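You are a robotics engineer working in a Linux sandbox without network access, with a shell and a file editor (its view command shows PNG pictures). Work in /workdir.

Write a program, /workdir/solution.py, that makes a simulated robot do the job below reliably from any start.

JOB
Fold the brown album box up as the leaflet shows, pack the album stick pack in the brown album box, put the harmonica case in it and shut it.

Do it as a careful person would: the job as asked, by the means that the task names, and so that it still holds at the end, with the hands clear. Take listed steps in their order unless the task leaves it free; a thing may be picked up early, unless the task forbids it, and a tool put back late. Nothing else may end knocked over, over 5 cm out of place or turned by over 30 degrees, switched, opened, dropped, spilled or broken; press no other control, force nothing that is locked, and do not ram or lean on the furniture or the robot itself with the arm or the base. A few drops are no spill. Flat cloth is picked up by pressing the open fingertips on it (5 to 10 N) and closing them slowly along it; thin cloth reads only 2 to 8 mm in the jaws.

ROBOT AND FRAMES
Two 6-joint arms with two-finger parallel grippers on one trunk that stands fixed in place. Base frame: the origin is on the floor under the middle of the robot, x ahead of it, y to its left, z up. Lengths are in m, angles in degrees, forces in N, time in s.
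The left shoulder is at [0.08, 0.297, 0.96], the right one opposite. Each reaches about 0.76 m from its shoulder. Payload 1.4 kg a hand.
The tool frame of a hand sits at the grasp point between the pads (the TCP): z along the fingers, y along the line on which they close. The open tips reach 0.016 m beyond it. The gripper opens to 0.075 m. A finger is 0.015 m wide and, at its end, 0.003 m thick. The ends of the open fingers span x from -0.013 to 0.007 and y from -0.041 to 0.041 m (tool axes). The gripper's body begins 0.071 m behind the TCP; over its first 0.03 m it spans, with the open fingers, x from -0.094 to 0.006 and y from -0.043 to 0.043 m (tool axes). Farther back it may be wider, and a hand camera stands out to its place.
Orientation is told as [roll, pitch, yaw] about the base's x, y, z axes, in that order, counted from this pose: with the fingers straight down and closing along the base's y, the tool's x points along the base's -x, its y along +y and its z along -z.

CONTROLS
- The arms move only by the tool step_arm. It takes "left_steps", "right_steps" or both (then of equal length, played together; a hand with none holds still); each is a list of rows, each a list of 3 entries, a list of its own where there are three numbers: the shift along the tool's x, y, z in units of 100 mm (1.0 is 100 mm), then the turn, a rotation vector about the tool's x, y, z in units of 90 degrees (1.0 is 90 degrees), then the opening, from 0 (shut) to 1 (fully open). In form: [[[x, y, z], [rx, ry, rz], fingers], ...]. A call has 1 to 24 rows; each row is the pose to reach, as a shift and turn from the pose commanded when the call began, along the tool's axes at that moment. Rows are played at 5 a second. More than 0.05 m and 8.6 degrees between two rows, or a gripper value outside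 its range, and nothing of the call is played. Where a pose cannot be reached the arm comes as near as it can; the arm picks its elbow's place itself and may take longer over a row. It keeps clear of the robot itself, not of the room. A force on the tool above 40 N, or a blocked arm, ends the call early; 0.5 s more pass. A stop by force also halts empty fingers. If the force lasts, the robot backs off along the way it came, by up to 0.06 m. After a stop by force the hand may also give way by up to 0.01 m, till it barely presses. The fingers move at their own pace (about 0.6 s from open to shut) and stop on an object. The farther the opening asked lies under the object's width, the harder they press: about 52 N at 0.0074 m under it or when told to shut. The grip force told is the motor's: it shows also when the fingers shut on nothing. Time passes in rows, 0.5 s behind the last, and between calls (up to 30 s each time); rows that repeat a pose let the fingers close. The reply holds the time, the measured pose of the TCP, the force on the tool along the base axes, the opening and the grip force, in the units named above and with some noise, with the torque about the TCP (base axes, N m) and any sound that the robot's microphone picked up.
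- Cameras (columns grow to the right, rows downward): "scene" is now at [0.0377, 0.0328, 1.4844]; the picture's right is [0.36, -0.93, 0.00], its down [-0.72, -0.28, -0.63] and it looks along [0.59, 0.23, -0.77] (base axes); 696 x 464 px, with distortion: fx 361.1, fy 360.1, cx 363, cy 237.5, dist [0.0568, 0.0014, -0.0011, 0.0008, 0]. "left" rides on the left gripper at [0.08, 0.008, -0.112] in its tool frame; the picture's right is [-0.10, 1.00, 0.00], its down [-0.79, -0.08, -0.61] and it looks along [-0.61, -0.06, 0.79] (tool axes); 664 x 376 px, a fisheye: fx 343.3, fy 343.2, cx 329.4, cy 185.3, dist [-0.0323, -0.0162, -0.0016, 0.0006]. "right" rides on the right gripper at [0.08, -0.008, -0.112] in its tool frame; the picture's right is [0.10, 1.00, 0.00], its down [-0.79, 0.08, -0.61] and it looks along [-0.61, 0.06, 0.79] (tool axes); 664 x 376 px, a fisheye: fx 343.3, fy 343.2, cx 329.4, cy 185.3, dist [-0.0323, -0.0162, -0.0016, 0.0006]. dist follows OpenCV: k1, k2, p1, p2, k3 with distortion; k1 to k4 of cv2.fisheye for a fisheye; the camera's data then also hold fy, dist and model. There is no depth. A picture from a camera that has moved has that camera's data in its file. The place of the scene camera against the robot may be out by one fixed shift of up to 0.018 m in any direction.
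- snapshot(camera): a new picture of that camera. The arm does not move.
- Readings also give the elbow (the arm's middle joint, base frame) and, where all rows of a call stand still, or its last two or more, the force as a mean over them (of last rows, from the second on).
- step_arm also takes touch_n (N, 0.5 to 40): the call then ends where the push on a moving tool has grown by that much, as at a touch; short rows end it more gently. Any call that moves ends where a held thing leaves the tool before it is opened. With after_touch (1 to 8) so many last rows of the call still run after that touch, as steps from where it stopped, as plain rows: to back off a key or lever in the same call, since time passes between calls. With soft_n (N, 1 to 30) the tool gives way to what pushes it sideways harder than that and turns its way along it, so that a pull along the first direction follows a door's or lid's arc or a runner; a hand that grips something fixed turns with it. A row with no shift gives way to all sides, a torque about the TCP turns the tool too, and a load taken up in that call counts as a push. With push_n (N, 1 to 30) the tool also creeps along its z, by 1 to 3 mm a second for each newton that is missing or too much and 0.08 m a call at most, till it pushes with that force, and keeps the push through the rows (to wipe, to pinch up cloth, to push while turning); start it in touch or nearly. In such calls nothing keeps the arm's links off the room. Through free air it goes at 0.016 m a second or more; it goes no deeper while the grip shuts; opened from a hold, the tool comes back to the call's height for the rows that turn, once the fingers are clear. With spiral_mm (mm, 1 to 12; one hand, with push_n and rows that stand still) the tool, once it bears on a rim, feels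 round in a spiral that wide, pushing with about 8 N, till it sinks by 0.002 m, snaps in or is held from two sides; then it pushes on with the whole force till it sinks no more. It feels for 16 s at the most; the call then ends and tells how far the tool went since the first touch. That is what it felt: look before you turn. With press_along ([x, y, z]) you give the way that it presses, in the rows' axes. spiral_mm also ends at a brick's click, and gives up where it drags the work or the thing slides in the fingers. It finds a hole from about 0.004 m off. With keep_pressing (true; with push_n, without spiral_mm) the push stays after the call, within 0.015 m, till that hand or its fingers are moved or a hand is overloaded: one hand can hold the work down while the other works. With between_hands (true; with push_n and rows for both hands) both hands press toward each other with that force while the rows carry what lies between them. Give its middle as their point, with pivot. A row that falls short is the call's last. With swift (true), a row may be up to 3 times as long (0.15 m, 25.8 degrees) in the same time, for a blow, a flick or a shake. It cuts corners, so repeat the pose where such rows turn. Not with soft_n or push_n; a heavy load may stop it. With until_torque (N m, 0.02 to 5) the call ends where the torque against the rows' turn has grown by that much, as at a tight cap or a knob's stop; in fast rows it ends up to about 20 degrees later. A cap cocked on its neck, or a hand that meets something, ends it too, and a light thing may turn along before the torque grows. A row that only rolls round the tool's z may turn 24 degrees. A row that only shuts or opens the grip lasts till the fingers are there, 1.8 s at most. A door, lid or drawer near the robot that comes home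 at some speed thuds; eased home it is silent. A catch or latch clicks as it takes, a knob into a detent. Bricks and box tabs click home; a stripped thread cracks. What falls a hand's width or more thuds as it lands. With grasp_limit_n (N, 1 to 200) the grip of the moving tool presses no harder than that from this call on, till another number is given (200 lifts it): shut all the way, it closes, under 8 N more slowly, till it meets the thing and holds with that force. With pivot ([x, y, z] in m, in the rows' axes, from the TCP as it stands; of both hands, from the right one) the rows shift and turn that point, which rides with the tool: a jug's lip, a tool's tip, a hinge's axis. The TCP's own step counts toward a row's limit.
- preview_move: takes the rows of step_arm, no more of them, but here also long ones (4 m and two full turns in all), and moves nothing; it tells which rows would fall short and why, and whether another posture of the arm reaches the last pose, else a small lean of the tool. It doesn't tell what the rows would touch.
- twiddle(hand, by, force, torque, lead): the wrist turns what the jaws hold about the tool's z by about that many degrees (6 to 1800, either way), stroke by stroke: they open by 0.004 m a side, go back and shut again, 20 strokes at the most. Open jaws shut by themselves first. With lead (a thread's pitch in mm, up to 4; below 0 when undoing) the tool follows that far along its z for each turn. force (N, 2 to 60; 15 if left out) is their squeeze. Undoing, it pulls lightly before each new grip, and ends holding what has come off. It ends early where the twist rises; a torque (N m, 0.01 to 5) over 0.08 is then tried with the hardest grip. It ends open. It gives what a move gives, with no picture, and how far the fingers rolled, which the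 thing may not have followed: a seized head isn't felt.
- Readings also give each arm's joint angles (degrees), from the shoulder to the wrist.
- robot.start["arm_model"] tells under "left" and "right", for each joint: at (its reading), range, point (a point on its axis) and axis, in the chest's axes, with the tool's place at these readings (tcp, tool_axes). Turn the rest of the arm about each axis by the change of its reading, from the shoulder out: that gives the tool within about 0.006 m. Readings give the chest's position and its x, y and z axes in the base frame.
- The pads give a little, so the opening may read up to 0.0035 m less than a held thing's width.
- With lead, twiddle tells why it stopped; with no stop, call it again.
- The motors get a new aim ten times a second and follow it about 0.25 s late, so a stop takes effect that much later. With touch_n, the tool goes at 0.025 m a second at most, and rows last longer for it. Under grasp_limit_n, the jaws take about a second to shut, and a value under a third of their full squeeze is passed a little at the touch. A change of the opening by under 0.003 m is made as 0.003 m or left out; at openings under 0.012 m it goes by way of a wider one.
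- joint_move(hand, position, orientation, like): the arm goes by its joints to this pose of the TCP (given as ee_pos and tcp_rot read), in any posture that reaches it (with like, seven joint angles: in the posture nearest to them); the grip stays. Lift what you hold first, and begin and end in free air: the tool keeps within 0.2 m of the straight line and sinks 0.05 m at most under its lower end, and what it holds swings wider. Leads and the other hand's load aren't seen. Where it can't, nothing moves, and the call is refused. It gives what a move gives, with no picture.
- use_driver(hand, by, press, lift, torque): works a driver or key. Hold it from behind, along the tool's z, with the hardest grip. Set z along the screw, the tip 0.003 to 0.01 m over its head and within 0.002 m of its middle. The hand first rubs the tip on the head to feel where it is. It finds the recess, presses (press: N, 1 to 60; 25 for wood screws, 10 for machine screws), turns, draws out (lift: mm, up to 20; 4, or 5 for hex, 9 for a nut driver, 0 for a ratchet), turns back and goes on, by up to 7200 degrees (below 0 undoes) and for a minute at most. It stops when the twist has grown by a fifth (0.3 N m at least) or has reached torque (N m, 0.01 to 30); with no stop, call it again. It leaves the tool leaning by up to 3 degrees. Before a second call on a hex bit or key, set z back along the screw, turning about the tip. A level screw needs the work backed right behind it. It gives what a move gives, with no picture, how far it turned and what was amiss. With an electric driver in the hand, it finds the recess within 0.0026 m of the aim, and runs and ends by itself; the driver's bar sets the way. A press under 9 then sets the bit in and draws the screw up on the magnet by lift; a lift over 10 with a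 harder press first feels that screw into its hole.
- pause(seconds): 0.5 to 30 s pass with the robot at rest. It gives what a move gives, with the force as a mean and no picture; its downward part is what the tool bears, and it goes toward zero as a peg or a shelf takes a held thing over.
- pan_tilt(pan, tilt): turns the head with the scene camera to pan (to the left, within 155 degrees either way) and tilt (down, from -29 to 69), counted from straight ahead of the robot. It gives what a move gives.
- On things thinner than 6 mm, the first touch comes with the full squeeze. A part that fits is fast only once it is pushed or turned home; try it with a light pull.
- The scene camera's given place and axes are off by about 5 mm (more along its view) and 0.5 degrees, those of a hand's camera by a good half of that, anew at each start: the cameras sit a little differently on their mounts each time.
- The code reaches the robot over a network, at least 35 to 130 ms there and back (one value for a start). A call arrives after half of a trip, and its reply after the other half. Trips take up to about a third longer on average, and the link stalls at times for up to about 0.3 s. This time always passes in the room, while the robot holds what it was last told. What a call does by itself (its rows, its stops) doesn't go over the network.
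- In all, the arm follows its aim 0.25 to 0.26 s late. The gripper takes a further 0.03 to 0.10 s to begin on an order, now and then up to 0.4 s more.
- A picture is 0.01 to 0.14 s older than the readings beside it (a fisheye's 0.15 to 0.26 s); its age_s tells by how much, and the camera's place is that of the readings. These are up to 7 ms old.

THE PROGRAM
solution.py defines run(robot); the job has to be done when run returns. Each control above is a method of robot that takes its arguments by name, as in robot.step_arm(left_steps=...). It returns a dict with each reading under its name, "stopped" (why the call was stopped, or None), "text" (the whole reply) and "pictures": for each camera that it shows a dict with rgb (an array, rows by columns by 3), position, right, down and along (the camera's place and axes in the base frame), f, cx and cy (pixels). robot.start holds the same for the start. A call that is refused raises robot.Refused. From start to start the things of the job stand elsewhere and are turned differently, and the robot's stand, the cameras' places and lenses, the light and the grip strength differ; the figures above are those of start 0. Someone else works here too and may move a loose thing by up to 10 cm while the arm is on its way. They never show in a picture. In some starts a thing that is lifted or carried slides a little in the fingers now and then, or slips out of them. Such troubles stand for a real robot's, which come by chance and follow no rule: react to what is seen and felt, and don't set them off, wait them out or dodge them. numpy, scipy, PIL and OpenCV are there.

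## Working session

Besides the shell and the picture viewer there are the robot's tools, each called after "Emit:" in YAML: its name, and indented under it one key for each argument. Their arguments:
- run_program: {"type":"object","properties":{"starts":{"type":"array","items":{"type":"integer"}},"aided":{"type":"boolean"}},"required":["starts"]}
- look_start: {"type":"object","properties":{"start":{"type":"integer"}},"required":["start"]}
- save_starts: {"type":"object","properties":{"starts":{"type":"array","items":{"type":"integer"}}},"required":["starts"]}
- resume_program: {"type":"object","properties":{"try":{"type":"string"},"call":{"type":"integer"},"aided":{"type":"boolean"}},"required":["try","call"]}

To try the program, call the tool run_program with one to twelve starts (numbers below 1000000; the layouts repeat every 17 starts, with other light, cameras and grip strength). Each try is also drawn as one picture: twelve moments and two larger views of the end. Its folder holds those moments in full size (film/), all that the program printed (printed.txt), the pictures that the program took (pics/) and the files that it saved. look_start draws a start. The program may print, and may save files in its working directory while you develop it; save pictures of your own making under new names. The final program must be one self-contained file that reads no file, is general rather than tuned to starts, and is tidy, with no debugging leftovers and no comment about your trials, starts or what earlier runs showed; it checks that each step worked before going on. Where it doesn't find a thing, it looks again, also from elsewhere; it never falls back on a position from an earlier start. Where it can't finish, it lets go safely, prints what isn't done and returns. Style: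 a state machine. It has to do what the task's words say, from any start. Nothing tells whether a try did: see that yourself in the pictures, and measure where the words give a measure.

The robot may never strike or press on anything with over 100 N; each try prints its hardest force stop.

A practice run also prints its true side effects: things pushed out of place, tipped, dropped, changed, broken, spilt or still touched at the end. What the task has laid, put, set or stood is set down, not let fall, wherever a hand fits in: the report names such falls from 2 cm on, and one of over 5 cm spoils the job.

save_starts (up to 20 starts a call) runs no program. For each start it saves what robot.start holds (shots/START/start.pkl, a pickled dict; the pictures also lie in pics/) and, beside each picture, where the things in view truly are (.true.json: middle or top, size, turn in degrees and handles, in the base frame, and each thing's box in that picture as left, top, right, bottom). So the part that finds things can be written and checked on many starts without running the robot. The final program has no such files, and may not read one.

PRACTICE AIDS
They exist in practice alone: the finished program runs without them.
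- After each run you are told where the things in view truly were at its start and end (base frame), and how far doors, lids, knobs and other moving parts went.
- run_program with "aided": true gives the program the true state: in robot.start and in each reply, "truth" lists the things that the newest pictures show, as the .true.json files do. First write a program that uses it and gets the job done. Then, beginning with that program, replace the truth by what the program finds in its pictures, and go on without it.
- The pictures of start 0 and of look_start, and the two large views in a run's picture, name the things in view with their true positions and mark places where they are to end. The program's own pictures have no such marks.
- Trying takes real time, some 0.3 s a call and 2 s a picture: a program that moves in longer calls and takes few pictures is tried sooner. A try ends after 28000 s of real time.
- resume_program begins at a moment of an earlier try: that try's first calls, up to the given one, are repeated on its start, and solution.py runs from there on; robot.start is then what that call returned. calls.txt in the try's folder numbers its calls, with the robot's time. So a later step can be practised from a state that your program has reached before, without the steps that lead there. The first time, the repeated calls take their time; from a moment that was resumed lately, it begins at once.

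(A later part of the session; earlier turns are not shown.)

```bash
cd /workdir/dev; cat src/50_strokes.py src/60_plan.py
```

```text
# ---------------------------------------------------------------- strokes that fold the card

WIDE = FULL_OPEN * 1000
LENGTH = {"side": 49.2, "wing": 42.2, "flap": 43.3, "front": 48.9, "back": 48.9}


def on_card(frames, x, y, z):
    """The place of a point that is given in mm from the middle of the box's base."""
    return frames[1][0] + frames[0][0] @ (x, y, z) / 1000


class Straddle:
    """A hand set across a crease; places are (out, up) in mm from the middle of the crease."""

    def __init__(self, frames, crease, along, flip, lean):
        self.crease, self.along, self.flip = crease, along, flip
        self.length, self.cost = LENGTH[crease.split()[0]], abs(lean) / 3
        _, point, out, _ = PANELS[crease]
        self.out = frames[0][0] @ (*out, 0)
        self.axis = np.cross(self.out, EZ)
        self.origin = on_card(frames, *point, THICK / 2) + self.axis * along / 1000
        self.upright = rot(self.out * lean) @ np.array([-flip * self.axis, flip * self.out, -EZ]).T
        self.corner = -0.0055 * np.sign(self.upright[2, 0].round(2))

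    def pose(self, place, aside, tilt, gap, press=0, inward=0, twist=0, squeeze=0):
        """The point of the fingers' end that lies `aside` mm outward of their middle is at `place`."""
        return Pose(self.origin + (self.out * place[0] + EZ * place[1]) / 1000, rot(self.axis * tilt) @ self.upright,
                    gap / 1000, (self.corner, self.flip * aside / 1000, TIP_Z), -EZ * press - self.out * inward,
                    -self.axis * twist, max(gap - squeeze, 0) / 1000)

    def measure(self, arm, aside=0):
        """The place where such a point of the fingers' end is now."""
        at = arm.here(self.pose((0, 0), aside, 0, 0).point).at - self.origin
        return np.array([at @ self.out, at[2]]) * 1000


class Folder(Straddle):
    """Folds a short panel: the inner finger holds the card down and the outer one works the free edge."""

    PRESS = 17

    def __init__(self, frames, crease, along, flip, lean=0):
        super().__init__(frames, crease, along, flip, lean)
        self.top = 28 if crease.startswith("side") else 32
        R, offset = (part[NAMES.index(PANELS[crease][0])] for part in frames)
        self.afloat = offset + R @ frames[0][0].T @ (self.origin - frames[1][0])     # the crease, when not pressed
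        self.slope = np.arcsin((R @ frames[0][0].T @ self.out)[2]) / RAD
        self.cost += abs(along) / 8 if crease.startswith("side") else 0

    @property
    def outline(self):
        return [self.vantage(), self.toe((self.length + 8, 0), -18, 60, press=3), self.heel(22, 0, WIDE, press=self.PRESS),
                self.heel(22, self.top - 6, 70, press=self.PRESS), self.heel(45, self.top, 35, press=self.PRESS)]

    def vantage(self):
        return self.pose((-20, 72 + (self.afloat[2] - self.origin[2]) * 1000), 0, 0, WIDE)

    def edge(self, angle):
        """The lower corner of the panel's free edge."""
        return polar(self.length, angle) + polar(THICK / 2, angle - 90)

    def edge_height(self, angle):
        return (self.afloat[2] - TABLE) * 1000 + self.edge(angle + self.slope)[1]

    def heel(self, depth, tilt, gap, up=0, **loads):
        """The inner finger stands `depth` mm inside the crease."""
        return self.pose((-depth - 3, 1.5 + up), -gap / 2 - 3, tilt, gap, **loads)

    def toe(self, place, tilt, gap, **loads):
        """The outer fingertip is at `place`."""
        return self.pose(place, gap / 2, tilt, gap, **loads)

    def lift(self, arm, angle, top=26):
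        """Pinches the edge of a panel that lies flat against the inner finger, and rocks the hand back on that."""
        reach = self.edge(angle)[0]
        arm.glide(self.toe((reach + 7, 45), -4.5, WIDE), self.toe((reach + 7, 5), -4.5, WIDE))
        arm.glide(self.toe((reach + 7, -1.5), -4.5, WIDE, press=2.5),
                  self.toe((reach - 2, -1.5), -4.5, WIDE, press=2, inward=1), speed=0.02)
        now = self.measure(arm, WIDE / 2)[0]
        self.origin = self.origin + self.out * min(0, now - reach) / 1000
        depth = WIDE - max(now, reach)
        x, z = self.edge(np.arange(angle, 75.0)) + [[depth + 3], [-1.5]]
        overlap = max(0.0, z[0] + 3)
        spans = np.sqrt(x * x + z * z - overlap ** 2)
        tilts = (np.arctan2(z, x) - np.arctan2(overlap, spans)) / RAD
        arm.glide(self.heel(depth, -3.5, WIDE, press=3, twist=0.12), self.heel(depth, -2.3, WIDE, press=20, twist=0.2),
                  self.heel(depth, -2.3, spans[0] - 3, press=20, twist=0.2, inward=4, squeeze=15),
                  dwell=4, grasp_limit_n=17)
        slack = arm.width * 1000 - spans[0]
        arm.glide(*[self.heel(depth, t, np.interp(t, tilts, spans) + slack, press=21, inward=3, squeeze=3.3 + t / 8)
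                    for t in np.linspace(-2.3, top, 5)[1:]], spin=45, grasp_limit_n=200)
        arm.glide(self.heel(depth, top, WIDE, press=6), dwell=2)
        arm.glide(self.heel(depth, 0, WIDE, press=1), self.heel(depth, 0, WIDE, 45))

    def scoop(self, arm, angle, top=20):
        """Gets the outer finger under the raised edge, closes on the panel and turns it up."""
        height, room = (self.afloat[2] - self.origin[2]) * 1000, self.edge_height(angle)
        self.origin, angle = self.afloat, angle + self.slope
        first = float(np.clip(angle - 30 + min(height, 8), -22, 0))
        bite = min((self.length + 4) * sin(angle - first), (room - 1) / cos(first))
        press = 3 if bite * cos(first) > room - 3 else 0

        def pose(a, tilt, spare=0, up=0, **loads):
            sunk = np.clip(self.edge(a)[1] - self.edge(angle)[1], 0, height) - np.interp(a, (65, 100), (0, height + 5))
            gap = (bite * cos(a - tilt) + THICK) / sin(a - tilt)
            return self.toe(self.edge(a) + (spare, -sunk) + polar(up - bite, tilt + 90), tilt, gap + spare, **loads)

        arm.glide(pose(angle, first, 8, 50), pose(angle, first, 8, 8))
        arm.glide(pose(angle, first, 8, press=press), speed=0.03)
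        arm.glide(pose(angle, first, press=press), speed=0.02, grasp_limit_n=200)
        for part in np.split(np.linspace(angle, 90 + top, 25)[1:], 4):
            arm.glide(*[pose(a, max(first, a - 90), squeeze=6, press=press * 0.7) for a in part], speed=0.03)
        rest = self.edge(0.5 * (90 + top))[0]
        back = [self.pose(polar(self.length - bite, 90 + t) + (0, 5), 0, t, 3, squeeze=3) for t in (top / 2, 0, -11)]
        arm.glide(*back, self.toe((rest + 8, 30), -11, 45), self.toe((rest + 12, 64), 0, 55), speed=0.04)

    def iron(self, arm, angle, goal):
        """Folds a half raised panel far over and keeps it there, so that it springs back to upright."""
        depth = min(WIDE - self.edge(angle)[0] - 7, self.length + 6)
        arm.glide(self.heel(depth, -2.3, WIDE, 45), self.heel(depth, -2.3, WIDE, 8))
        arm.glide(self.heel(depth, -2.3, WIDE, press=3), speed=0.02)
        depth = -self.measure(arm, -WIDE / 2 - 3)[0] - 3
        foot = np.array([-depth - 3, 1.5])
        if depth * cos(self.top) < self.length:
            goal = min(goal, 88 + self.top + np.arcsin(depth * cos(self.top) / self.length) / RAD)
        arm.glide(self.heel(depth, -2.3, WIDE, press=self.PRESS),
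                  self.heel(depth, -2.3, depth + self.edge(angle)[0] + 3, press=self.PRESS), grasp_limit_n=8)
        way = []
        for a in np.append(np.arange(angle, goal - 2, 4), goal):
            tilt = np.clip(max((a - angle) * 0.4, (a - 65) * 0.65) - 1, 0, self.top)
            x, z = self.edge(a) - foot
            span = x * cos(tilt) + z * sin(tilt)
            if a > 90 + tilt:
                tilt = min(tilt, bearing(self.edge(a) * (1 - 9 / self.length) - foot))
                span = ((depth + 3) * sin(a) + 1.5 * cos(a) + 1.5) / sin(a - tilt)
            way.append(self.heel(depth, tilt, span - 3, press=self.PRESS, squeeze=1))
        for k in range(0, len(way), 8):
            arm.glide(*way[k:k + 8])
        arm.rig.call("pause", seconds=6)
        arm.glide(*[self.heel(depth, tilt, gap, press=10) for gap in np.linspace(span - 3, WIDE, 5)[1:]],
                  self.heel(depth, 0, WIDE, press=2), self.heel(depth, 0, WIDE, 66), grasp_limit_n=200)
        return goal


class EarTurner:
    """Takes an ear from above and swings it about its upright crease."""

    def __init__(self, frames, crease, flip, first):
        parent, point, out, _ = PANELS[crease]
        R, offset = (part[NAMES.index(parent)] for part in frames)
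        self.out = R @ (*out, 0)
        self.axis = np.cross(self.out, R[:, 2])
        self.up = self.axis * np.sign(self.axis[2])
        self.origin = offset + R @ (np.sign(point[0]) * 127, point[1], THICK / 2) / 1000
        self.flip, self.first, self.cost = flip, first, first / 10

    @property
    def outline(self):
        return [self.vantage(0), self.pose(0, 45, 0, self.first)] + [
            self.pose(a, 3) for a in np.linspace(self.first, 156, 5)]

    def vantage(self, angle):
        return self.pose(angle, WIDE, 55, max(angle, self.first))

    def pose(self, angle, gap, up=0, turn=None, squeeze=0, press=0):
        out = rot(self.axis * angle) @ self.out
        x = rot(self.axis * (angle if turn is None else turn)) @ self.out * self.flip
        return Pose(self.origin + (out * (40 + 5 * self.flip) + self.up * up) / 1000,
                    np.array([x, np.cross(-self.up, x), -self.up]).T, gap / 1000, push=-EZ * press,
                    aim=max(gap - squeeze, 0) / 1000)

    def swing(self, arm, angle, goal):
        first = max(angle, self.first)
        arm.glide(self.pose(angle, 40, 35, first), self.pose(angle, 40, 0, first), dwell=1)
        arm.glide(self.pose((angle + first) / 2, 20, 0, first), self.pose(first, 3, squeeze=3),
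                  dwell=2, speed=0.03, grasp_limit_n=200)
        arm.glide(*[self.pose(a, 3, squeeze=3, press=3) for a in np.linspace(first, goal, int((goal - first) / 7.5) + 2)])
        arm.rig.call("pause", seconds=6)
        rest = goal * 0.57
        arm.glide(*[self.pose(a, 3, squeeze=3, press=3) for a in np.linspace(goal, rest, 10)[1:]])
        arm.glide(self.pose(rest, 30), self.pose(rest, 30), self.pose(rest, 30, 45))


class Dragger:
    """Slides the card over the table with both fingertips pressed on its base."""

    WAYS = (range(0, 360, 30), (0, 15, 30))

    def __init__(self, frames, heading, lean):
        self.at, self.R = on_card(frames, 0, 0, THICK), frames[0][0] @ facing(heading, lean)
        self.cost = lean / 5

    @property
    def outline(self):
        return [self.pose(80), self.pose(press=8)]

    def pose(self, up=0, press=0, pull=(0, 0, 0)):
        return Pose(self.at + EZ * up / 1000, self.R, FULL_OPEN, TIP + EX * 0.005 * (self.cost > 0), pull - EZ * press)

    def take(self, arm):
        arm.glide(self.pose(10))
        arm.glide(self.pose(press=8), speed=0.02)

    def moving(self, way):
        return self.pose(press=8, pull=way * 3)

    def leave(self, arm):
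        arm.glide(self.pose(press=1), self.pose(80))


class WallHolder:
    """Holds a side wall from above, to slide the box or to pitch it about its back crease."""

    WAYS = (("side L", "side R"), (28,), (1, -1), range(-20, 30, 5))

    def __init__(self, frames, side, y, flip, lean):
        R, offset = (part[NAMES.index(side)] for part in frames)
        self.R, self.origin = frames[0][0], frames[1][0]
        self.point = (offset + R @ (np.sign(PANELS[side][1][0]) * 0.125, y / 1000, 0.0015) - self.origin) @ self.R * 1000
        self.axes = rot(-EX * lean) @ np.array([-flip * EY, -flip * EX, -EZ]).T
        self.cost = abs(lean) / 5

    @property
    def outline(self):
        return [self.pose(0, WIDE, 55), self.pose(0)]

    def pose(self, pitch, gap=3, up=0, press=0):
        hinge, turn = np.array([0, HALF_Y, THICK / 2]), rot(-EX * pitch)
        at = hinge + turn @ (self.point + EZ * up - hinge)
        return Pose(self.origin + self.R @ at / 1000, self.R @ turn @ self.axes, gap / 1000, push=-EZ * press,
                    aim=0 if gap <= 3 else None)

    def take(self, arm):
        arm.glide(self.pose(0, 32, 40), self.pose(0, 32), dwell=1)
        arm.glide(self.pose(0), dwell=4, grasp_limit_n=200)

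    def moving(self, way):
        return self.pose(0)

    def leave(self, arm):
        arm.glide(self.pose(0, 28), dwell=2)
        arm.glide(self.pose(0, 28, 55))


# ---------------------------------------------------------------- where the box must lie and how the hands get there

def hand_balls(p, R, width):
    """Middles and radii of balls that fill the hand at one or many poses; the first two are its fingertips."""
    w = width / 2
    balls = np.array([(x, s * y, z, r) for x, y, z, r in (
        (0, w + 0.002, 0.009, 0.007), (-0.035, w + 0.004, -0.03, 0.012), (-0.07, 0.025, -0.09, 0.03),
        (-0.015, 0.025, -0.09, 0.028)) for s in (1, -1)] + [(0.08, 0, -0.12, 0.032), (-0.044, 0, -0.17, 0.05)])
    return p[..., None, :] + balls[:, :3] @ np.swapaxes(R, -1, -2), balls[:, 3]


def turned(points, angles):
    """The points, turned about the vertical by each of the angles."""
    c, s = (f(angles).reshape(-1, *[1] * (points.ndim - 1)) for f in (cos, sin))
    x, y, z = np.moveaxis(points, -1, 0)
    return np.stack([c * x - s * y, s * x + c * y, z + 0 * c], -1)


class Site:
    """The table, the leaflet that stands on it and the robot's own platform."""

    AMPLE = 25      # mm or degrees of room, more than which is no better

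    def __init__(self, table, leaflet):
        self.table, self.leaflet = table, leaflet

    def clearance(self, points):
        x, y, z = np.moveaxis(self.leaflet.local(points), -1, 0)
        leaflet = np.max([0.451 * z - 0.892 * x, 0.976 * (x - 0.193) + 0.217 * z, abs(y) - 0.21, z - 0.265], 0)
        return np.minimum(leaflet, np.maximum(points[..., 0] - PLATFORM[1][0], points[..., 2] - PLATFORM[1][2]))

    def inside_edge(self, points):
        return (TABLE_SIZE / 2 - abs(self.table.local(points)[..., :2])).min(-1)

    def room(self, hand, poses, boxes=((0, 0, 0),)):
        """The least room that an arm has at these poses, when they are turned and shifted by each of `boxes`."""
        boxes = np.array(boxes, float)
        shift, least = boxes[:, None] * (0.001, 0.001, 0), self.AMPLE
        for pose in poses:
            sent = [pose.tcp, pose.tcp + pose.push / 250] if np.linalg.norm(pose.push) > 5 else [pose.tcp]
            p = turned(np.array(sent), boxes[:, 2]) + shift
            R = np.swapaxes(turned(pose.R.T, boxes[:, 2]), 1, 2)[:, None].repeat(len(sent), 1)
            middles, radii = hand_balls(p, R, pose.width)
            clear = self.clearance(middles[:, 0]) - radii
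            if len(sent) > 1:
                clear = np.minimum(clear, np.maximum(*(middles[:, 1] - PLATFORM[1])[..., ::2].T).T - radii + 0.01)
            if pose.push[2] < 0:
                clear[:, :2] = np.minimum(clear[:, :2], self.inside_edge(middles[:, 0, :2]))
            least = np.minimum(least, np.minimum(joint_room(hand, p, R).min(1), clear.min(1) * 1000))
        return least


class Role:
    """A hand's part in a step, with all the ways in which it can be played."""

    def __init__(self, hands, kind, *choices):
        self.hands, self.kind, self.ways = list(hands), kind, list(product(*choices))
        self.chart = None

    def ratings(self, site, boxes):
        """For each hand and way, how well it goes with the box lying at each of these places."""
        frames, rated = CARD.frames((0, 0, 0), {"side L": 88, "side R": 88}), {}
        for way in self.ways:
            stroke = self.kind(frames, *way)
            for hand in self.hands:
                room = site.room(hand, stroke.outline, boxes)
                rated[hand, way] = room - stroke.cost * np.clip(room / 20, 0, 0.7)
        return rated

    def best(self, site, boxes):
        """The rating, hand and way that do best with the box at all of these places."""
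        return max((rating.min(), *key) for key, rating in self.ratings(site, boxes).items())


class Planner:
    """Chooses places for the box from which as many steps as possible can be done."""

    def __init__(self, site, box):
        self.site = site
        boxes = np.array(list(product(np.arange(260, 640, 20.0), np.arange(-160, 340, 20.0),
                                      box[2] + np.arange(-66, 67, 6))))
        self.boxes = boxes[self.fit(boxes, CARD.frames((0, 0, 0), dict.fromkeys(CREASES[:3] + ["side L", "side R"], 90)),
                                    []) > 0]

    def fit(self, boxes, frames, items):
        """How far the card is, in mm, from the things on the table and from tipping off it."""
        chart, corners = Chart((0, 0), 0.45, 0.003), np.vstack(CARD.slabs(frames))
        apart = cv2.distanceTransform(1 - chart.fill(CARD.slabs(frames)).astype(np.uint8), cv2.DIST_L2, 5) * chart.cell
        foot = [(x, y, 0) for x in (0, 0.06, 0.12, 0.19) for y in np.linspace(-0.21, 0.21, 15)]
        things = np.vstack([self.site.leaflet.world(foot)] + [item.corners()[::2] for item in items])
        shift = boxes[:, None] * (0.001, 0.001, 0)
        local = np.einsum("nki,nji->nkj", things - shift, turned(np.eye(3), boxes[:, 2]))
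        clear = sample(apart, local[..., :2] / chart.cell + chart.count).min(1)
        base = turned(rectangle(2 * HALF_X, 2 * HALF_Y) / 1000, boxes[:, 2]) + shift
        nearest = (turned(corners, boxes[:, 2]) + shift)[..., 0].min(1) - 0.05
        return np.min([clear, self.site.inside_edge(base).min(1), nearest], 0) * 1000

    def chart(self, role):
        if role.chart is None:
            role.chart = np.max(list(role.ratings(self.site, self.boxes).values()), 0)
        return role.chart

    def place(self, steps, box, angles, items):
        """The best place to which the box can be slid for the first of the steps, and how well that then goes."""
        frames = CARD.frames((0, 0, 0), angles)
        fit = self.fit(self.boxes, frames, items)
        ratings = np.minimum.accumulate([np.min([self.chart(role) for role in step], 0) for step in steps])
        worth = (np.clip(ratings, 0, 12) ** 2).sum(0) / 24 + 3 * np.minimum(ratings[0], 14) + np.minimum(fit, 25)
        worth -= np.linalg.norm((self.boxes - box) * (1, 1, 3), axis=1) / 40 + 1000 * (fit < 6)
        least = min(self.fit(np.array([box]), frames, items)[0] - 2, 4)
        for i in np.argsort(-worth)[:300]:
            if self.fit(np.linspace(box, self.boxes[i], 12), frames, items).min() >= least:
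                return self.boxes[i], ratings[0, i]
        return box, -1


class Trouble(Exception):
    """A step cannot be finished."""


class Bench:
    """The robot at its table: looking, moving the hands through free air and sliding the box."""

    def __init__(self, robot):
        self.rig = Rig(robot)
        self.belief, self.arms = self.rig.belief, self.rig.arms
        self.site = self.planner = None
        self.loose = []         # things on the table that are in the way

    def headroom(self, arm, p, R, width):
        """How far the hand is, in mm, from everything that stands on the table and from the other hand."""
        middles, radii = hand_balls(p, R, width)
        tops = np.vstack([CARD.points(self.belief.frames(), slice(1, None, 15))] + [i.corners() for i in self.loose])
        apart = middles[..., None, :] - tops
        apart[..., 2] = np.maximum(apart[..., 2], 0)
        other = next(a for a in self.arms.values() if a is not arm)
        others, sizes = hand_balls(*other.tool(), other.width)
        return (np.min([np.linalg.norm(apart, axis=-1).min(-1), self.site.clearance(middles),
                        (np.linalg.norm(middles[..., None, :] - others, axis=-1) - sizes).min(-1) - 0.02,
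                        middles[..., 2] - TABLE - 0.02], 0) - radii).min(-1) * 1000

    def travel(self, arm, pose):
        """Takes a hand to a pose by the lowest way that is clear."""
        def links(pose, up=0.0, back=0.0):
            home = unit((ROOT[arm.hand] - pose.tcp) * (1, 1, 0))
            q = self.belief.link_angles(arm.hand, pose.tcp + EZ * up + home * back, pose.R)[0]
            return np.clip(q, JOINT_LOW + (1, 1, 18, 1, 1, 1), JOINT_HIGH - 1)

        here, rated = arm.here(), []
        for up, back in ((0, 0), (0.03, 0), (0.07, 0.01), (0.12, 0.04), (0.17, 0.08)):
            path = [links(here), links(here, up, back), links(pose, up, back), links(pose)]
            path = path if up else path[::3]
            samples = np.vstack([np.linspace(a, b, 3 + joint_rows(arm.hand, a, b)) for a, b in zip(path, path[1:])])
            p, R = (np.array(part) for part in zip(*[self.belief.true_link(arm.hand, q) for q in samples]))
            room = self.headroom(arm, p, R, max(pose.width, arm.width)) if self.site else np.full(2, np.inf)
            rated.append((min(room.min() - min(room[0] - 4, room[-1] - 4, 30), 0), -up, path))
            if rated[-1][0] == 0:
                break
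        return arm.swing(max(rated, key=lambda r: r[:2])[2], pose.aim)

    def park(self, arm):
        side = np.sign(ROOT[arm.hand][1])
        pose = Pose(ROOT[arm.hand] + (*polar(0.27, 56 * side), 0.06), facing(56 * side, 15), FULL_OPEN)
        if np.linalg.norm(arm.here().at - pose.at) > 0.04:
            self.travel(arm, pose)

    def look(self, arm, unsure=None):
        """Measures the card with a hand's camera; looks again from higher up, and all round, where that fails."""
        self.belief.loosen(self.belief.part["box"], (3, 3, 1.5))
        if locate(self.belief, self.rig.view(arm.hand), unsure):
            return
        pose = arm.here()
        for up, span in ((0.03, 0.05), (0.07, 0.12)):
            self.travel(arm, pose.but(at=pose.at + EZ * up))
            if locate(self.belief, self.rig.view(arm.hand), unsure, span, 16):
                return
        raise Trouble("the box is not as expected")

    def slide_box(self, goal, role):
        box = self.belief.box.copy()
        for share in (1, 0.6, 0.3):
            stops = np.linspace(box, box + (goal - box) * share, 7)
            rating, hand, way = role.best(self.site, stops)
            if rating > 3:
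                break
        else:
            raise Trouble("the box is out of reach")
        arm = self.call_on(hand)
        self.travel(arm, role.kind(self.belief.frames(), *way).outline[0])
        self.look(arm)
        stops = np.linspace(self.belief.box, stops[-1], 7)
        grips = [role.kind(CARD.frames(stop, self.belief.angles()), *way) for stop in stops]
        grips[0].take(arm)
        heading = unit((stops[-1] - stops[0]) * (1, 1, 0))
        arm.glide(*[grip.moving(heading) for grip in grips[1:]], speed=0.06, spin=20)
        self.rig.follow({arm: grips[-1].moving(heading)})
        self.rig.follow({arm: grips[-1].moving(heading)})
        arm.lead = np.zeros(3)
        grips[-1].leave(arm)
        self.belief.reset(self.belief.part["box"], stops[-1], (6, 6, 3))
        self.travel(arm, grips[-1].outline[0])
        self.look(arm)

    def call_on(self, *hands):
        """Parks the hand that is not needed; gives the first of those that are."""
        for hand, arm in self.arms.items():
            if hand not in hands:
                self.park(arm)
        return self.arms[hands[0]]

    def make_room(self, steps, mover):
        """Slides the box, if need be, till the first of the steps can be done; gives each role's hand and way."""
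        for tried in range(5):
            best = [role.best(self.site, [self.belief.box]) for role in steps[0]]
            rating = min(b[0] for b in best)
            if rating < 7:
                goal, promised = self.planner.place(steps, self.belief.box, self.belief.angles(), self.loose)
            if rating >= 7 or rating > 2 and (tried > 1 or promised < rating + 4):
                self.call_on(*[hand for _, hand, _ in best])
                return [(self.arms[hand], way) for _, hand, way in best]
            if promised < 1:
                break
            self.slide_box(goal, mover)
        raise Trouble("no place is found for the box where the hands can work on it")
```

```bash
cd /workdir/dev; for f in dbg.py mock.py lay.py xp.py t_scan.py; do echo "#### $f"; cat $f; done; cat lg fl
```

```text
#### dbg.py

# ---- development helpers
import json, pickle, os, time
np.set_printoptions(precision=1, suppress=True, linewidth=220)
LOG = open('log.txt', 'w') if os.path.exists('solution.py') and not os.path.exists('dev') else None
def P(*a): print(*a, file=LOG, flush=True)
TN = {'left side':'side L','right side':'side R','left front ear':'front ear L','right front ear':'front ear R','left back ear':'back ear L','right back ear':'back ear R','front wall':'front','wall top':'top','inner wall':'inner','back wall':'back','lid':'lid','lid flap':'flap','left lid wing':'wing L','right lid wing':'wing R'}
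def things(tr):
    if not tr: return {}
    tr = tr['things'] if isinstance(tr, dict) else tr
    return {t['name'].replace('brown album box', '').strip() or 'box': t for t in tr}
def short(n): return ''.join(w[0] for w in n.split()) if ' ' in n else n
def tstate(r):
    T = things(r.get('truth'))
    return ' '.join('%s=%.0f' % (short(TN[k]), t['now']) for k, t in sorted(T.items()) if 'now' in t and abs(t['now']) > 0.7) + (' box(%.0f,%.0f,%.0f,z%.0f,t%s)' % (T['box']['centre'][0]*1e3, T['box']['centre'][1]*1e3, T['box']['yaw'], T['box']['centre'][2]*1e3-741, T['box']['tilt']) if 'box' in T else '')
def bstate(b): return ' '.join('%s=%.0f' % (short(k), a) for k, a in b.angles().items() if abs(a) > 0.7) + ' box%s' % b.box
def overlay(b, view, sc=1, x=None):
    im = cv2.resize(view.picture['rgb'][:, :, ::-1], None, fx=sc, fy=sc, interpolation=cv2.INTER_CUBIC)
    sel, uv, nr, bg = CARD.contours(b.frames(x), b.camera(view, x)[0])
    m = cv2.resize(view.blind.astype(np.uint8), None, fx=sc, fy=sc); cv2.drawContours(im, cv2.findContours(m, cv2.RETR_LIST, cv2.CHAIN_APPROX_NONE)[0], -1, (255, 0, 0), 1)
    for p, k in zip(uv, bg): cv2.circle(im, tuple(np.round(((p+.5)*sc-.5)*16).astype(int)), 12, (0, 0, 255) if k else (0, 255, 0), -1, cv2.LINE_AA, 4)
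    return im if view.name == 'scene' else cv2.rotate(im, cv2.ROTATE_180)
_call = Rig.call
def _counted(self, control, **k):
    self.n = getattr(self, 'n', 0) + 1; r = _call(self, control, **k)
    if r['stopped'] and 'held thing' not in r['stopped']: P('  STOP', self.n, control, r['stopped'][:90])
    for l in r['text'].split('\n'):
        if 'out of reach' in l or 'hear' in l:
            P('  TEXT', self.n, l.replace('out of reach, approached as far as the arm can', 'OOR')[:130]); self.bad = getattr(self, 'bad', 0) + ('reach' in l)
            if self.bad > 5: raise SystemExit
    return r
Rig.call = _counted
#### mock.py
"""Kinematic stand-in for the robot: python3 mock.py START [START...]"""
import sys,os,pickle,runpy,copy,glob,json,numpy as np,cv2
sys.path.insert(0,'/workdir/dev')
from lay import truth,truepose
class Refused(Exception): pass
class Robot:
    Refused=Refused
    def __init__(s,n,G):
        s.G=G; s.n=n; st=pickle.load(open(f'/workdir/shots/{n}/start.pkl','rb')); s.T=truth(n); s.pose=truepose(s.T)*[1000,1000,1]; s.ang={}
        s.cmd={h:(np.array(st[h+'_ee_pos']),G['from_rpy'](st[h+'_tcp_rot'])) for h in('left','right')}; s.w={h:0.075 for h in s.cmd}; s.t=0; s.st=st; s.calls=0
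        s.mount={h:((np.array(st['pictures'][h]['position'])-s.cmd[h][0])@s.cmd[h][1],np.array([st['pictures'][h][k] for k in('right','down','along')])@s.cmd[h][1]) for h in s.cmd}
        s.start=dict(st,truth=list(s.T.values())); s.items={k:dict(s.T[k]) for k in('album stick pack','harmonica case') if k in s.T}
    def reply(s):
        s.calls+=1; r=dict(stopped=None,text='',time=s.t,truth=list(s.T.values()),pictures={})
        for h,(p,R) in s.cmd.items(): r.update({h+'_ee_pos':p.tolist(),h+'_tcp_rot':s.G['to_rpy'](R).tolist(),h+'_gripper_width':s.w[h],h+'_grip_force':0,h+'_contact_force':[0,0,0],h+'_mean force':[0,0,0]})
        return r
    def check(s,h,p,R):
        m=s.G['joint_room'](h,p,R)
        if m<0: print('MOCK: out of reach',s.calls+1,h,round(m,1),s.G['inverse'](h,p,R)[0].round())
    def step_arm(s,left_steps=None,right_steps=None,**k):
        for h,rows in(('left',left_steps),('right',right_steps)):
            if not rows: continue
            json.dumps(rows); assert 1<=len(rows)<=24; p0,R0=s.cmd[h]; a,A=p0,R0
            for d,v,g in rows:
                p,R=p0+R0@np.array(d)/10,R0@s.G['rot'](np.array(v)*90); assert 0<=g<=1 and np.linalg.norm(p-a)<=0.05 and np.linalg.norm(s.G['rotvec'](A.T@R))<=8.6; a,A=p,R
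            s.check(h,p,R); s.cmd[h]=(p,R); s.w[h]=g*0.075
        s.t+=0.6+0.2*len(left_steps or right_steps); return s.reply()
    def joint_move(s,hand,position,orientation,like=None):
        s.cmd[hand]=(np.array(position),s.G['from_rpy'](orientation)); s.check(hand,*s.cmd[hand]); s.t+=1.1; return s.reply()
    def pause(s,seconds): s.t+=seconds+.6; return s.reply()
    def pan_tilt(s,pan,tilt): s.t+=1; return s.reply()
    def snapshot(s,camera):
        G=s.G; pic=dict(s.st['pictures'][camera]); s.calls+=1
        if camera!='scene':
            p,R=s.cmd[camera]; pic['position']=p+R@s.mount[camera][0]; pic['right'],pic['down'],pic['along']=s.mount[camera][1]@R.T
        cam=G['Camera'](pic,np.array(pic['position']),np.array([pic[k] for k in('right','down','along')])); im=np.full(pic['rgb'].shape,(125,130,138),np.uint8); F=G['CARD'].frames(s.pose,s.ang); polys=[]
        for i,k in enumerate(G['NAMES']):
            o=np.array(G['PANELS'][k][3],float); o=np.vstack([a+(b-a)*np.linspace(0,1,20)[:,None] for a,b in zip(o,np.roll(o,-1,0))])
            for z in(0,1,2,3):
                Wp=np.c_[o,0*o[:,0]+z]/1000@F[0][i].T+F[1][i]; polys.append((-np.linalg.norm(Wp.mean(0)-cam.place),Wp,0.8+0.2*abs(F[0][i][2,2])))
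        for _,Wp,sh in sorted(polys,key=lambda a:a[0]): cv2.fillPoly(im,[np.round(cam.project(Wp)*16).astype(np.int32)],(200*sh,165*sh,110*sh),cv2.LINE_AA,4)
        pic['rgb']=im; return dict(stopped=None,text='',pictures={camera:pic},truth=list(s.T.values()))
if __name__=='__main__':
    os.makedirs('/tmp/mock',exist_ok=True); os.chdir('/tmp/mock'); os.system('rm -f *; cp /workdir/solution.py .')
    for n in sys.argv[1:]:
        G=runpy.run_path('solution.py'); G=G['run'].__globals__; r=Robot(int(n),G); G['MOCK']=r; G['run'](r); print('mock',n,'time',round(r.t),'calls',r.calls)
#### lay.py
import json,glob,pickle,numpy as np
def truth(s):
    T={}
    for f in glob.glob(f'/workdir/shots/{s}/pics/*.true.json'):
        t=json.load(open(f)); t=t['things'] if isinstance(t,dict) else t
        for x in t: T[x['name'].replace('brown album box','').strip() or 'box']=x
    return T
PIV={'lid flap':(0,283.5),'wall top':(0,-130.7),'front wall':(0,-81.5),'back wall':(0,81.5),'lid':(0,131),'left side':(-96.5,0),'right side':(96.5,0)}
def truepose(T):
    A=[(0,0)]+[v for k,v in PIV.items() if k in T and abs(T[k]['pivot'][2]-0.741)<0.002]; Bq=[T['box']['centre'][:2]]+[T[k]['pivot'][:2] for k in PIV if k in T and abs(T[k]['pivot'][2]-0.741)<0.002]
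    A=np.array(A)@[1e-3,1e-3j]; Bq=np.array(Bq)@[1,1j]
    z=((Bq-Bq.mean())*np.conj(A-A.mean())).sum() if len(A)>2 else np.exp(1j*np.radians(T['box']['yaw'])); z/=abs(z); c=Bq.mean()-z*A.mean()
    return np.array([c.real,c.imag,np.degrees(np.angle(z))])
if __name__=='__main__':
  for s in range(17):
    T=truth(s); b=T['box']; c=np.array(b['centre'][:2]); a=np.radians(b['yaw']); R=np.array([[np.cos(a),-np.sin(a)],[np.sin(a),np.cos(a)]])
    o='%2d box %s %3.0f |'%(s,c,b['yaw'])
    for k in ('album stick pack','harmonica case'):
        if k in T:
            p=np.array(T[k]['centre'][:2]); v=p-[0.06,-0.3]
            o+=' %s yaw %4.0f box(%4.0f,%4.0f) dR %.3f dL %.3f az %3.0f|'%(p,T[k]['yaw'],*(R.T@(p-c)*1000),np.linalg.norm(v),np.linalg.norm(p-[0.06,0.3]),np.degrees(np.arctan2(v[1],v[0])))
    print(o,[k for k in T if k not in('album stick pack','harmonica case','box','inside') and 'now' not in T[k]])
#### xp.py

def ori(az, tilt=0, roll=0, side=0): return rot(EZ*az) @ rot(EX*side) @ rot(-EY*tilt) @ rot(EZ*roll) @ DOWN
def W(b, x, y, z):
    F = b.frames(); return F[1][0] + F[0][0] @ np.array([x, y, z]) / 1000
def inbox(b, p):
    F = b.frames(); return (p - F[1][0]) @ F[0][0] * 1000
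SEEN = {}
def look(rig, name, save=False):
    b = rig.belief; v = rig.view(name); k = SEEN.get(name, 0); SEEN[name] = k + 1
    if name != 'scene' and not SEEN.get(name + 'f') and rig.arms[name].width > 0.074: SEEN[name + 'f'] = b.fit_fingers(v)
    x, cov, share, n = b.fit_card(v, (10, 6, 3, 3) if k == 0 else (8, 4, 3), 44 if k < 3 else 0)
    if share > 0.6: b.x, b.cov = x, cov
    else: P('  look', name, 'share %.2f' % share, n)
    if save: cv2.imwrite('v%03d_%s.png' % (rig.n, name), overlay(b, v))
    return v
def park(rig, h):
    s = np.sign(ROOT[h][1]); rig.arms[h].jump(Pose(ROOT[h] + [0.16, 0.22 * s, 0.03], ori(50 * s), 0.075))
def setup(robot, hands=('left',)):
    rig = Rig(robot); b = rig.belief; T = things(robot.start['truth'])['box']
    b.reset(b.part['box'], [T['centre'][0] * 1e3, T['centre'][1] * 1e3, T['yaw']], [2, 2, 0.7])
    for h in ROOT: rig.arms[h].jump(rig.arms[h].here().but(at=rig.arms[h].here().at + EZ * 0.005))
    for h in hands:
        park(rig, 'left' if h == 'right' else 'right')
        for (x, y, z), tilt, roll, side in (((-10, 30, 150), 10, 0, 0), ((-30, -20, 110), 20, 70, 10), ((-20, 60, 120), 0, -70, -10), ((-10, -40, 90), 30, -20, 0)):
            t = W(b, x, y, z); t[0] = max(t[0], 0.33); v = t - ROOT[h]; az = np.arctan2(v[1], v[0]) / RAD
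            rig.arms[h].jump(Pose(t, ori(az, tilt + (15 if h == 'right' else 0), roll, side), 0.075)); rig.call('pause', seconds=0.5); look(rig, h)
    return rig, b
PIV = {'lid flap': (0, 283.7), 'wall top': (0, -130.6), 'front wall': (0, -81.7), 'back wall': (0, 81.7), 'lid': (0, 130.6), 'left side': (-96.6, 0), 'right side': (96.6, 0)}
def truepose(T):
    ks = [k for k in PIV if k in T and abs(T[k]['pivot'][2] - 0.7415) < 0.0016]
    A = np.array([(0, 0)] + [PIV[k] for k in ks]) @ [1, 1j]; Bq = np.array([T['box']['centre'][:2]] + [T[k]['pivot'][:2] for k in ks]) @ [1e3, 1e3j]
    z = ((Bq - Bq.mean()) * np.conj(A - A.mean())).sum() + 6000 * np.exp(1j * T['box']['yaw'] * RAD); z /= abs(z); c = Bq.mean() - z * A.mean()
    return np.array([c.real, c.imag, np.angle(z) / RAD])
def mirror(rig, box=False):
    """copy the true angles (and the box's place) into the belief"""
    b = rig.belief; T = things(rig.reply.get('truth'))
    for k, t in T.items():
        if 'now' in t: b.reset(b.slot(TN[k]), t['now'], 0.05 if abs(t['now']) < 0.3 else 0.5)
    if box and 'box' in T:
        if not hasattr(rig, 'off'): rig.off = b.box - truepose(T)
        b.reset(b.part['box'], truepose(T) + rig.off, [1, 1, 0.4])
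#### t_scan.py
from lib import *
from lay import truth,truepose
import sys,time
ims=[]
for s in range(17):
    D=pickle.load(open(f'scans/{s}.pkl','rb')); b=Belief(D['start']); v=View('scene',*D['views'][0]); b.admit(v); cam=b.camera(v)[0]; T=truth(s); t0=time.time()
    chart=Chart(WORKSPACE,0.75,0.005); level=np.clip((v.brown-0.1)/0.04,-1,1)*(1-v.blind)
    st=Chart((0,0),0.37,0.005).fill(CARD.slabs(CARD.frames((0,0,0),{})),0.02)
    f,sc=chart.search(chart.warp(cam,level),st,180); b.reset(b.part['box'],[*f.place[:2]*1000,f.turn],[30,30,5])
    b.x,b.cov,share,n=b.fit_card(v,(5,3,3)); cam=b.camera(v)[0]
    tb,lf=find_table_and_leaflet(v,cam,b.frames())
    its=packing_list(); ok=[i.find(v,cam,tb) for i in its]
    print(s,'sc %.2f'%sc,b.box-truepose(T)*[1e3,1e3,1],'share %.2f'%share,n,'leaf',lf and (tb.local(lf.place)[:2]*1e3,lf.turn),'tab',tb.place[:2]*1e3,tb.turn,[(np.append((i.footing.place[:2]-T[i.name]['centre'][:2])*1e3,wrap(i.footing.turn-T[i.name]['yaw'],180)),round(i.error,1),i.size[2]) for i,o in zip(its,ok) if o].__repr__().replace('array','').replace('np.float64',''),'%.1f'%(time.time()-t0))
    ch=Chart((0.5,0.2),0.62,0.004); im=np.ascontiguousarray(ch.warp(cam,v.rgb)[:,:,::-1].astype(np.uint8))
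    def draw(pts,c): cv2.polylines(im,[cv2.convexHull(np.round((np.array(pts)[:,:2]-ch.middle)/ch.cell+ch.count).astype(np.int32))],True,c,1)
    draw(tb.world(rectangle(*TABLE_SIZE)),(0,255,0))
    if lf: draw(shadow(cam,lf.world(LEAFLET[:4])),(0,0,255))
    for i,o in zip(its,ok):
        if o: draw(shadow(cam,i.corners()),(0,255,255))
    im=np.ascontiguousarray(im.transpose(1,0,2)[::-1,::-1]); cv2.putText(im,str(s),(5,20),0,0.7,(0,255,255),2); ims.append(im)
ims+=[0*im]
cv2.imwrite('/tmp/m.png',np.vstack([np.hstack(ims[i:i+6]) for i in range(0,18,6)]))
#!/bin/bash
cd /workdir/runs; d=$(ls -d ${1}* | tail -1); cat $d/log.txt | cut -c1-${W:-150} | head -${N:-90}
#!/bin/bash
W=250 /workdir/dev/lg $1 | sed -E 's/be[LR]=[0-9]+ //g; s/ box\(([0-9]+),([0-9]+),([0-9]+),/ (\1,\2,/; s/back=[0-9-]+ //; s/lid=[0-9-]+ //' | cut -c1-160
```

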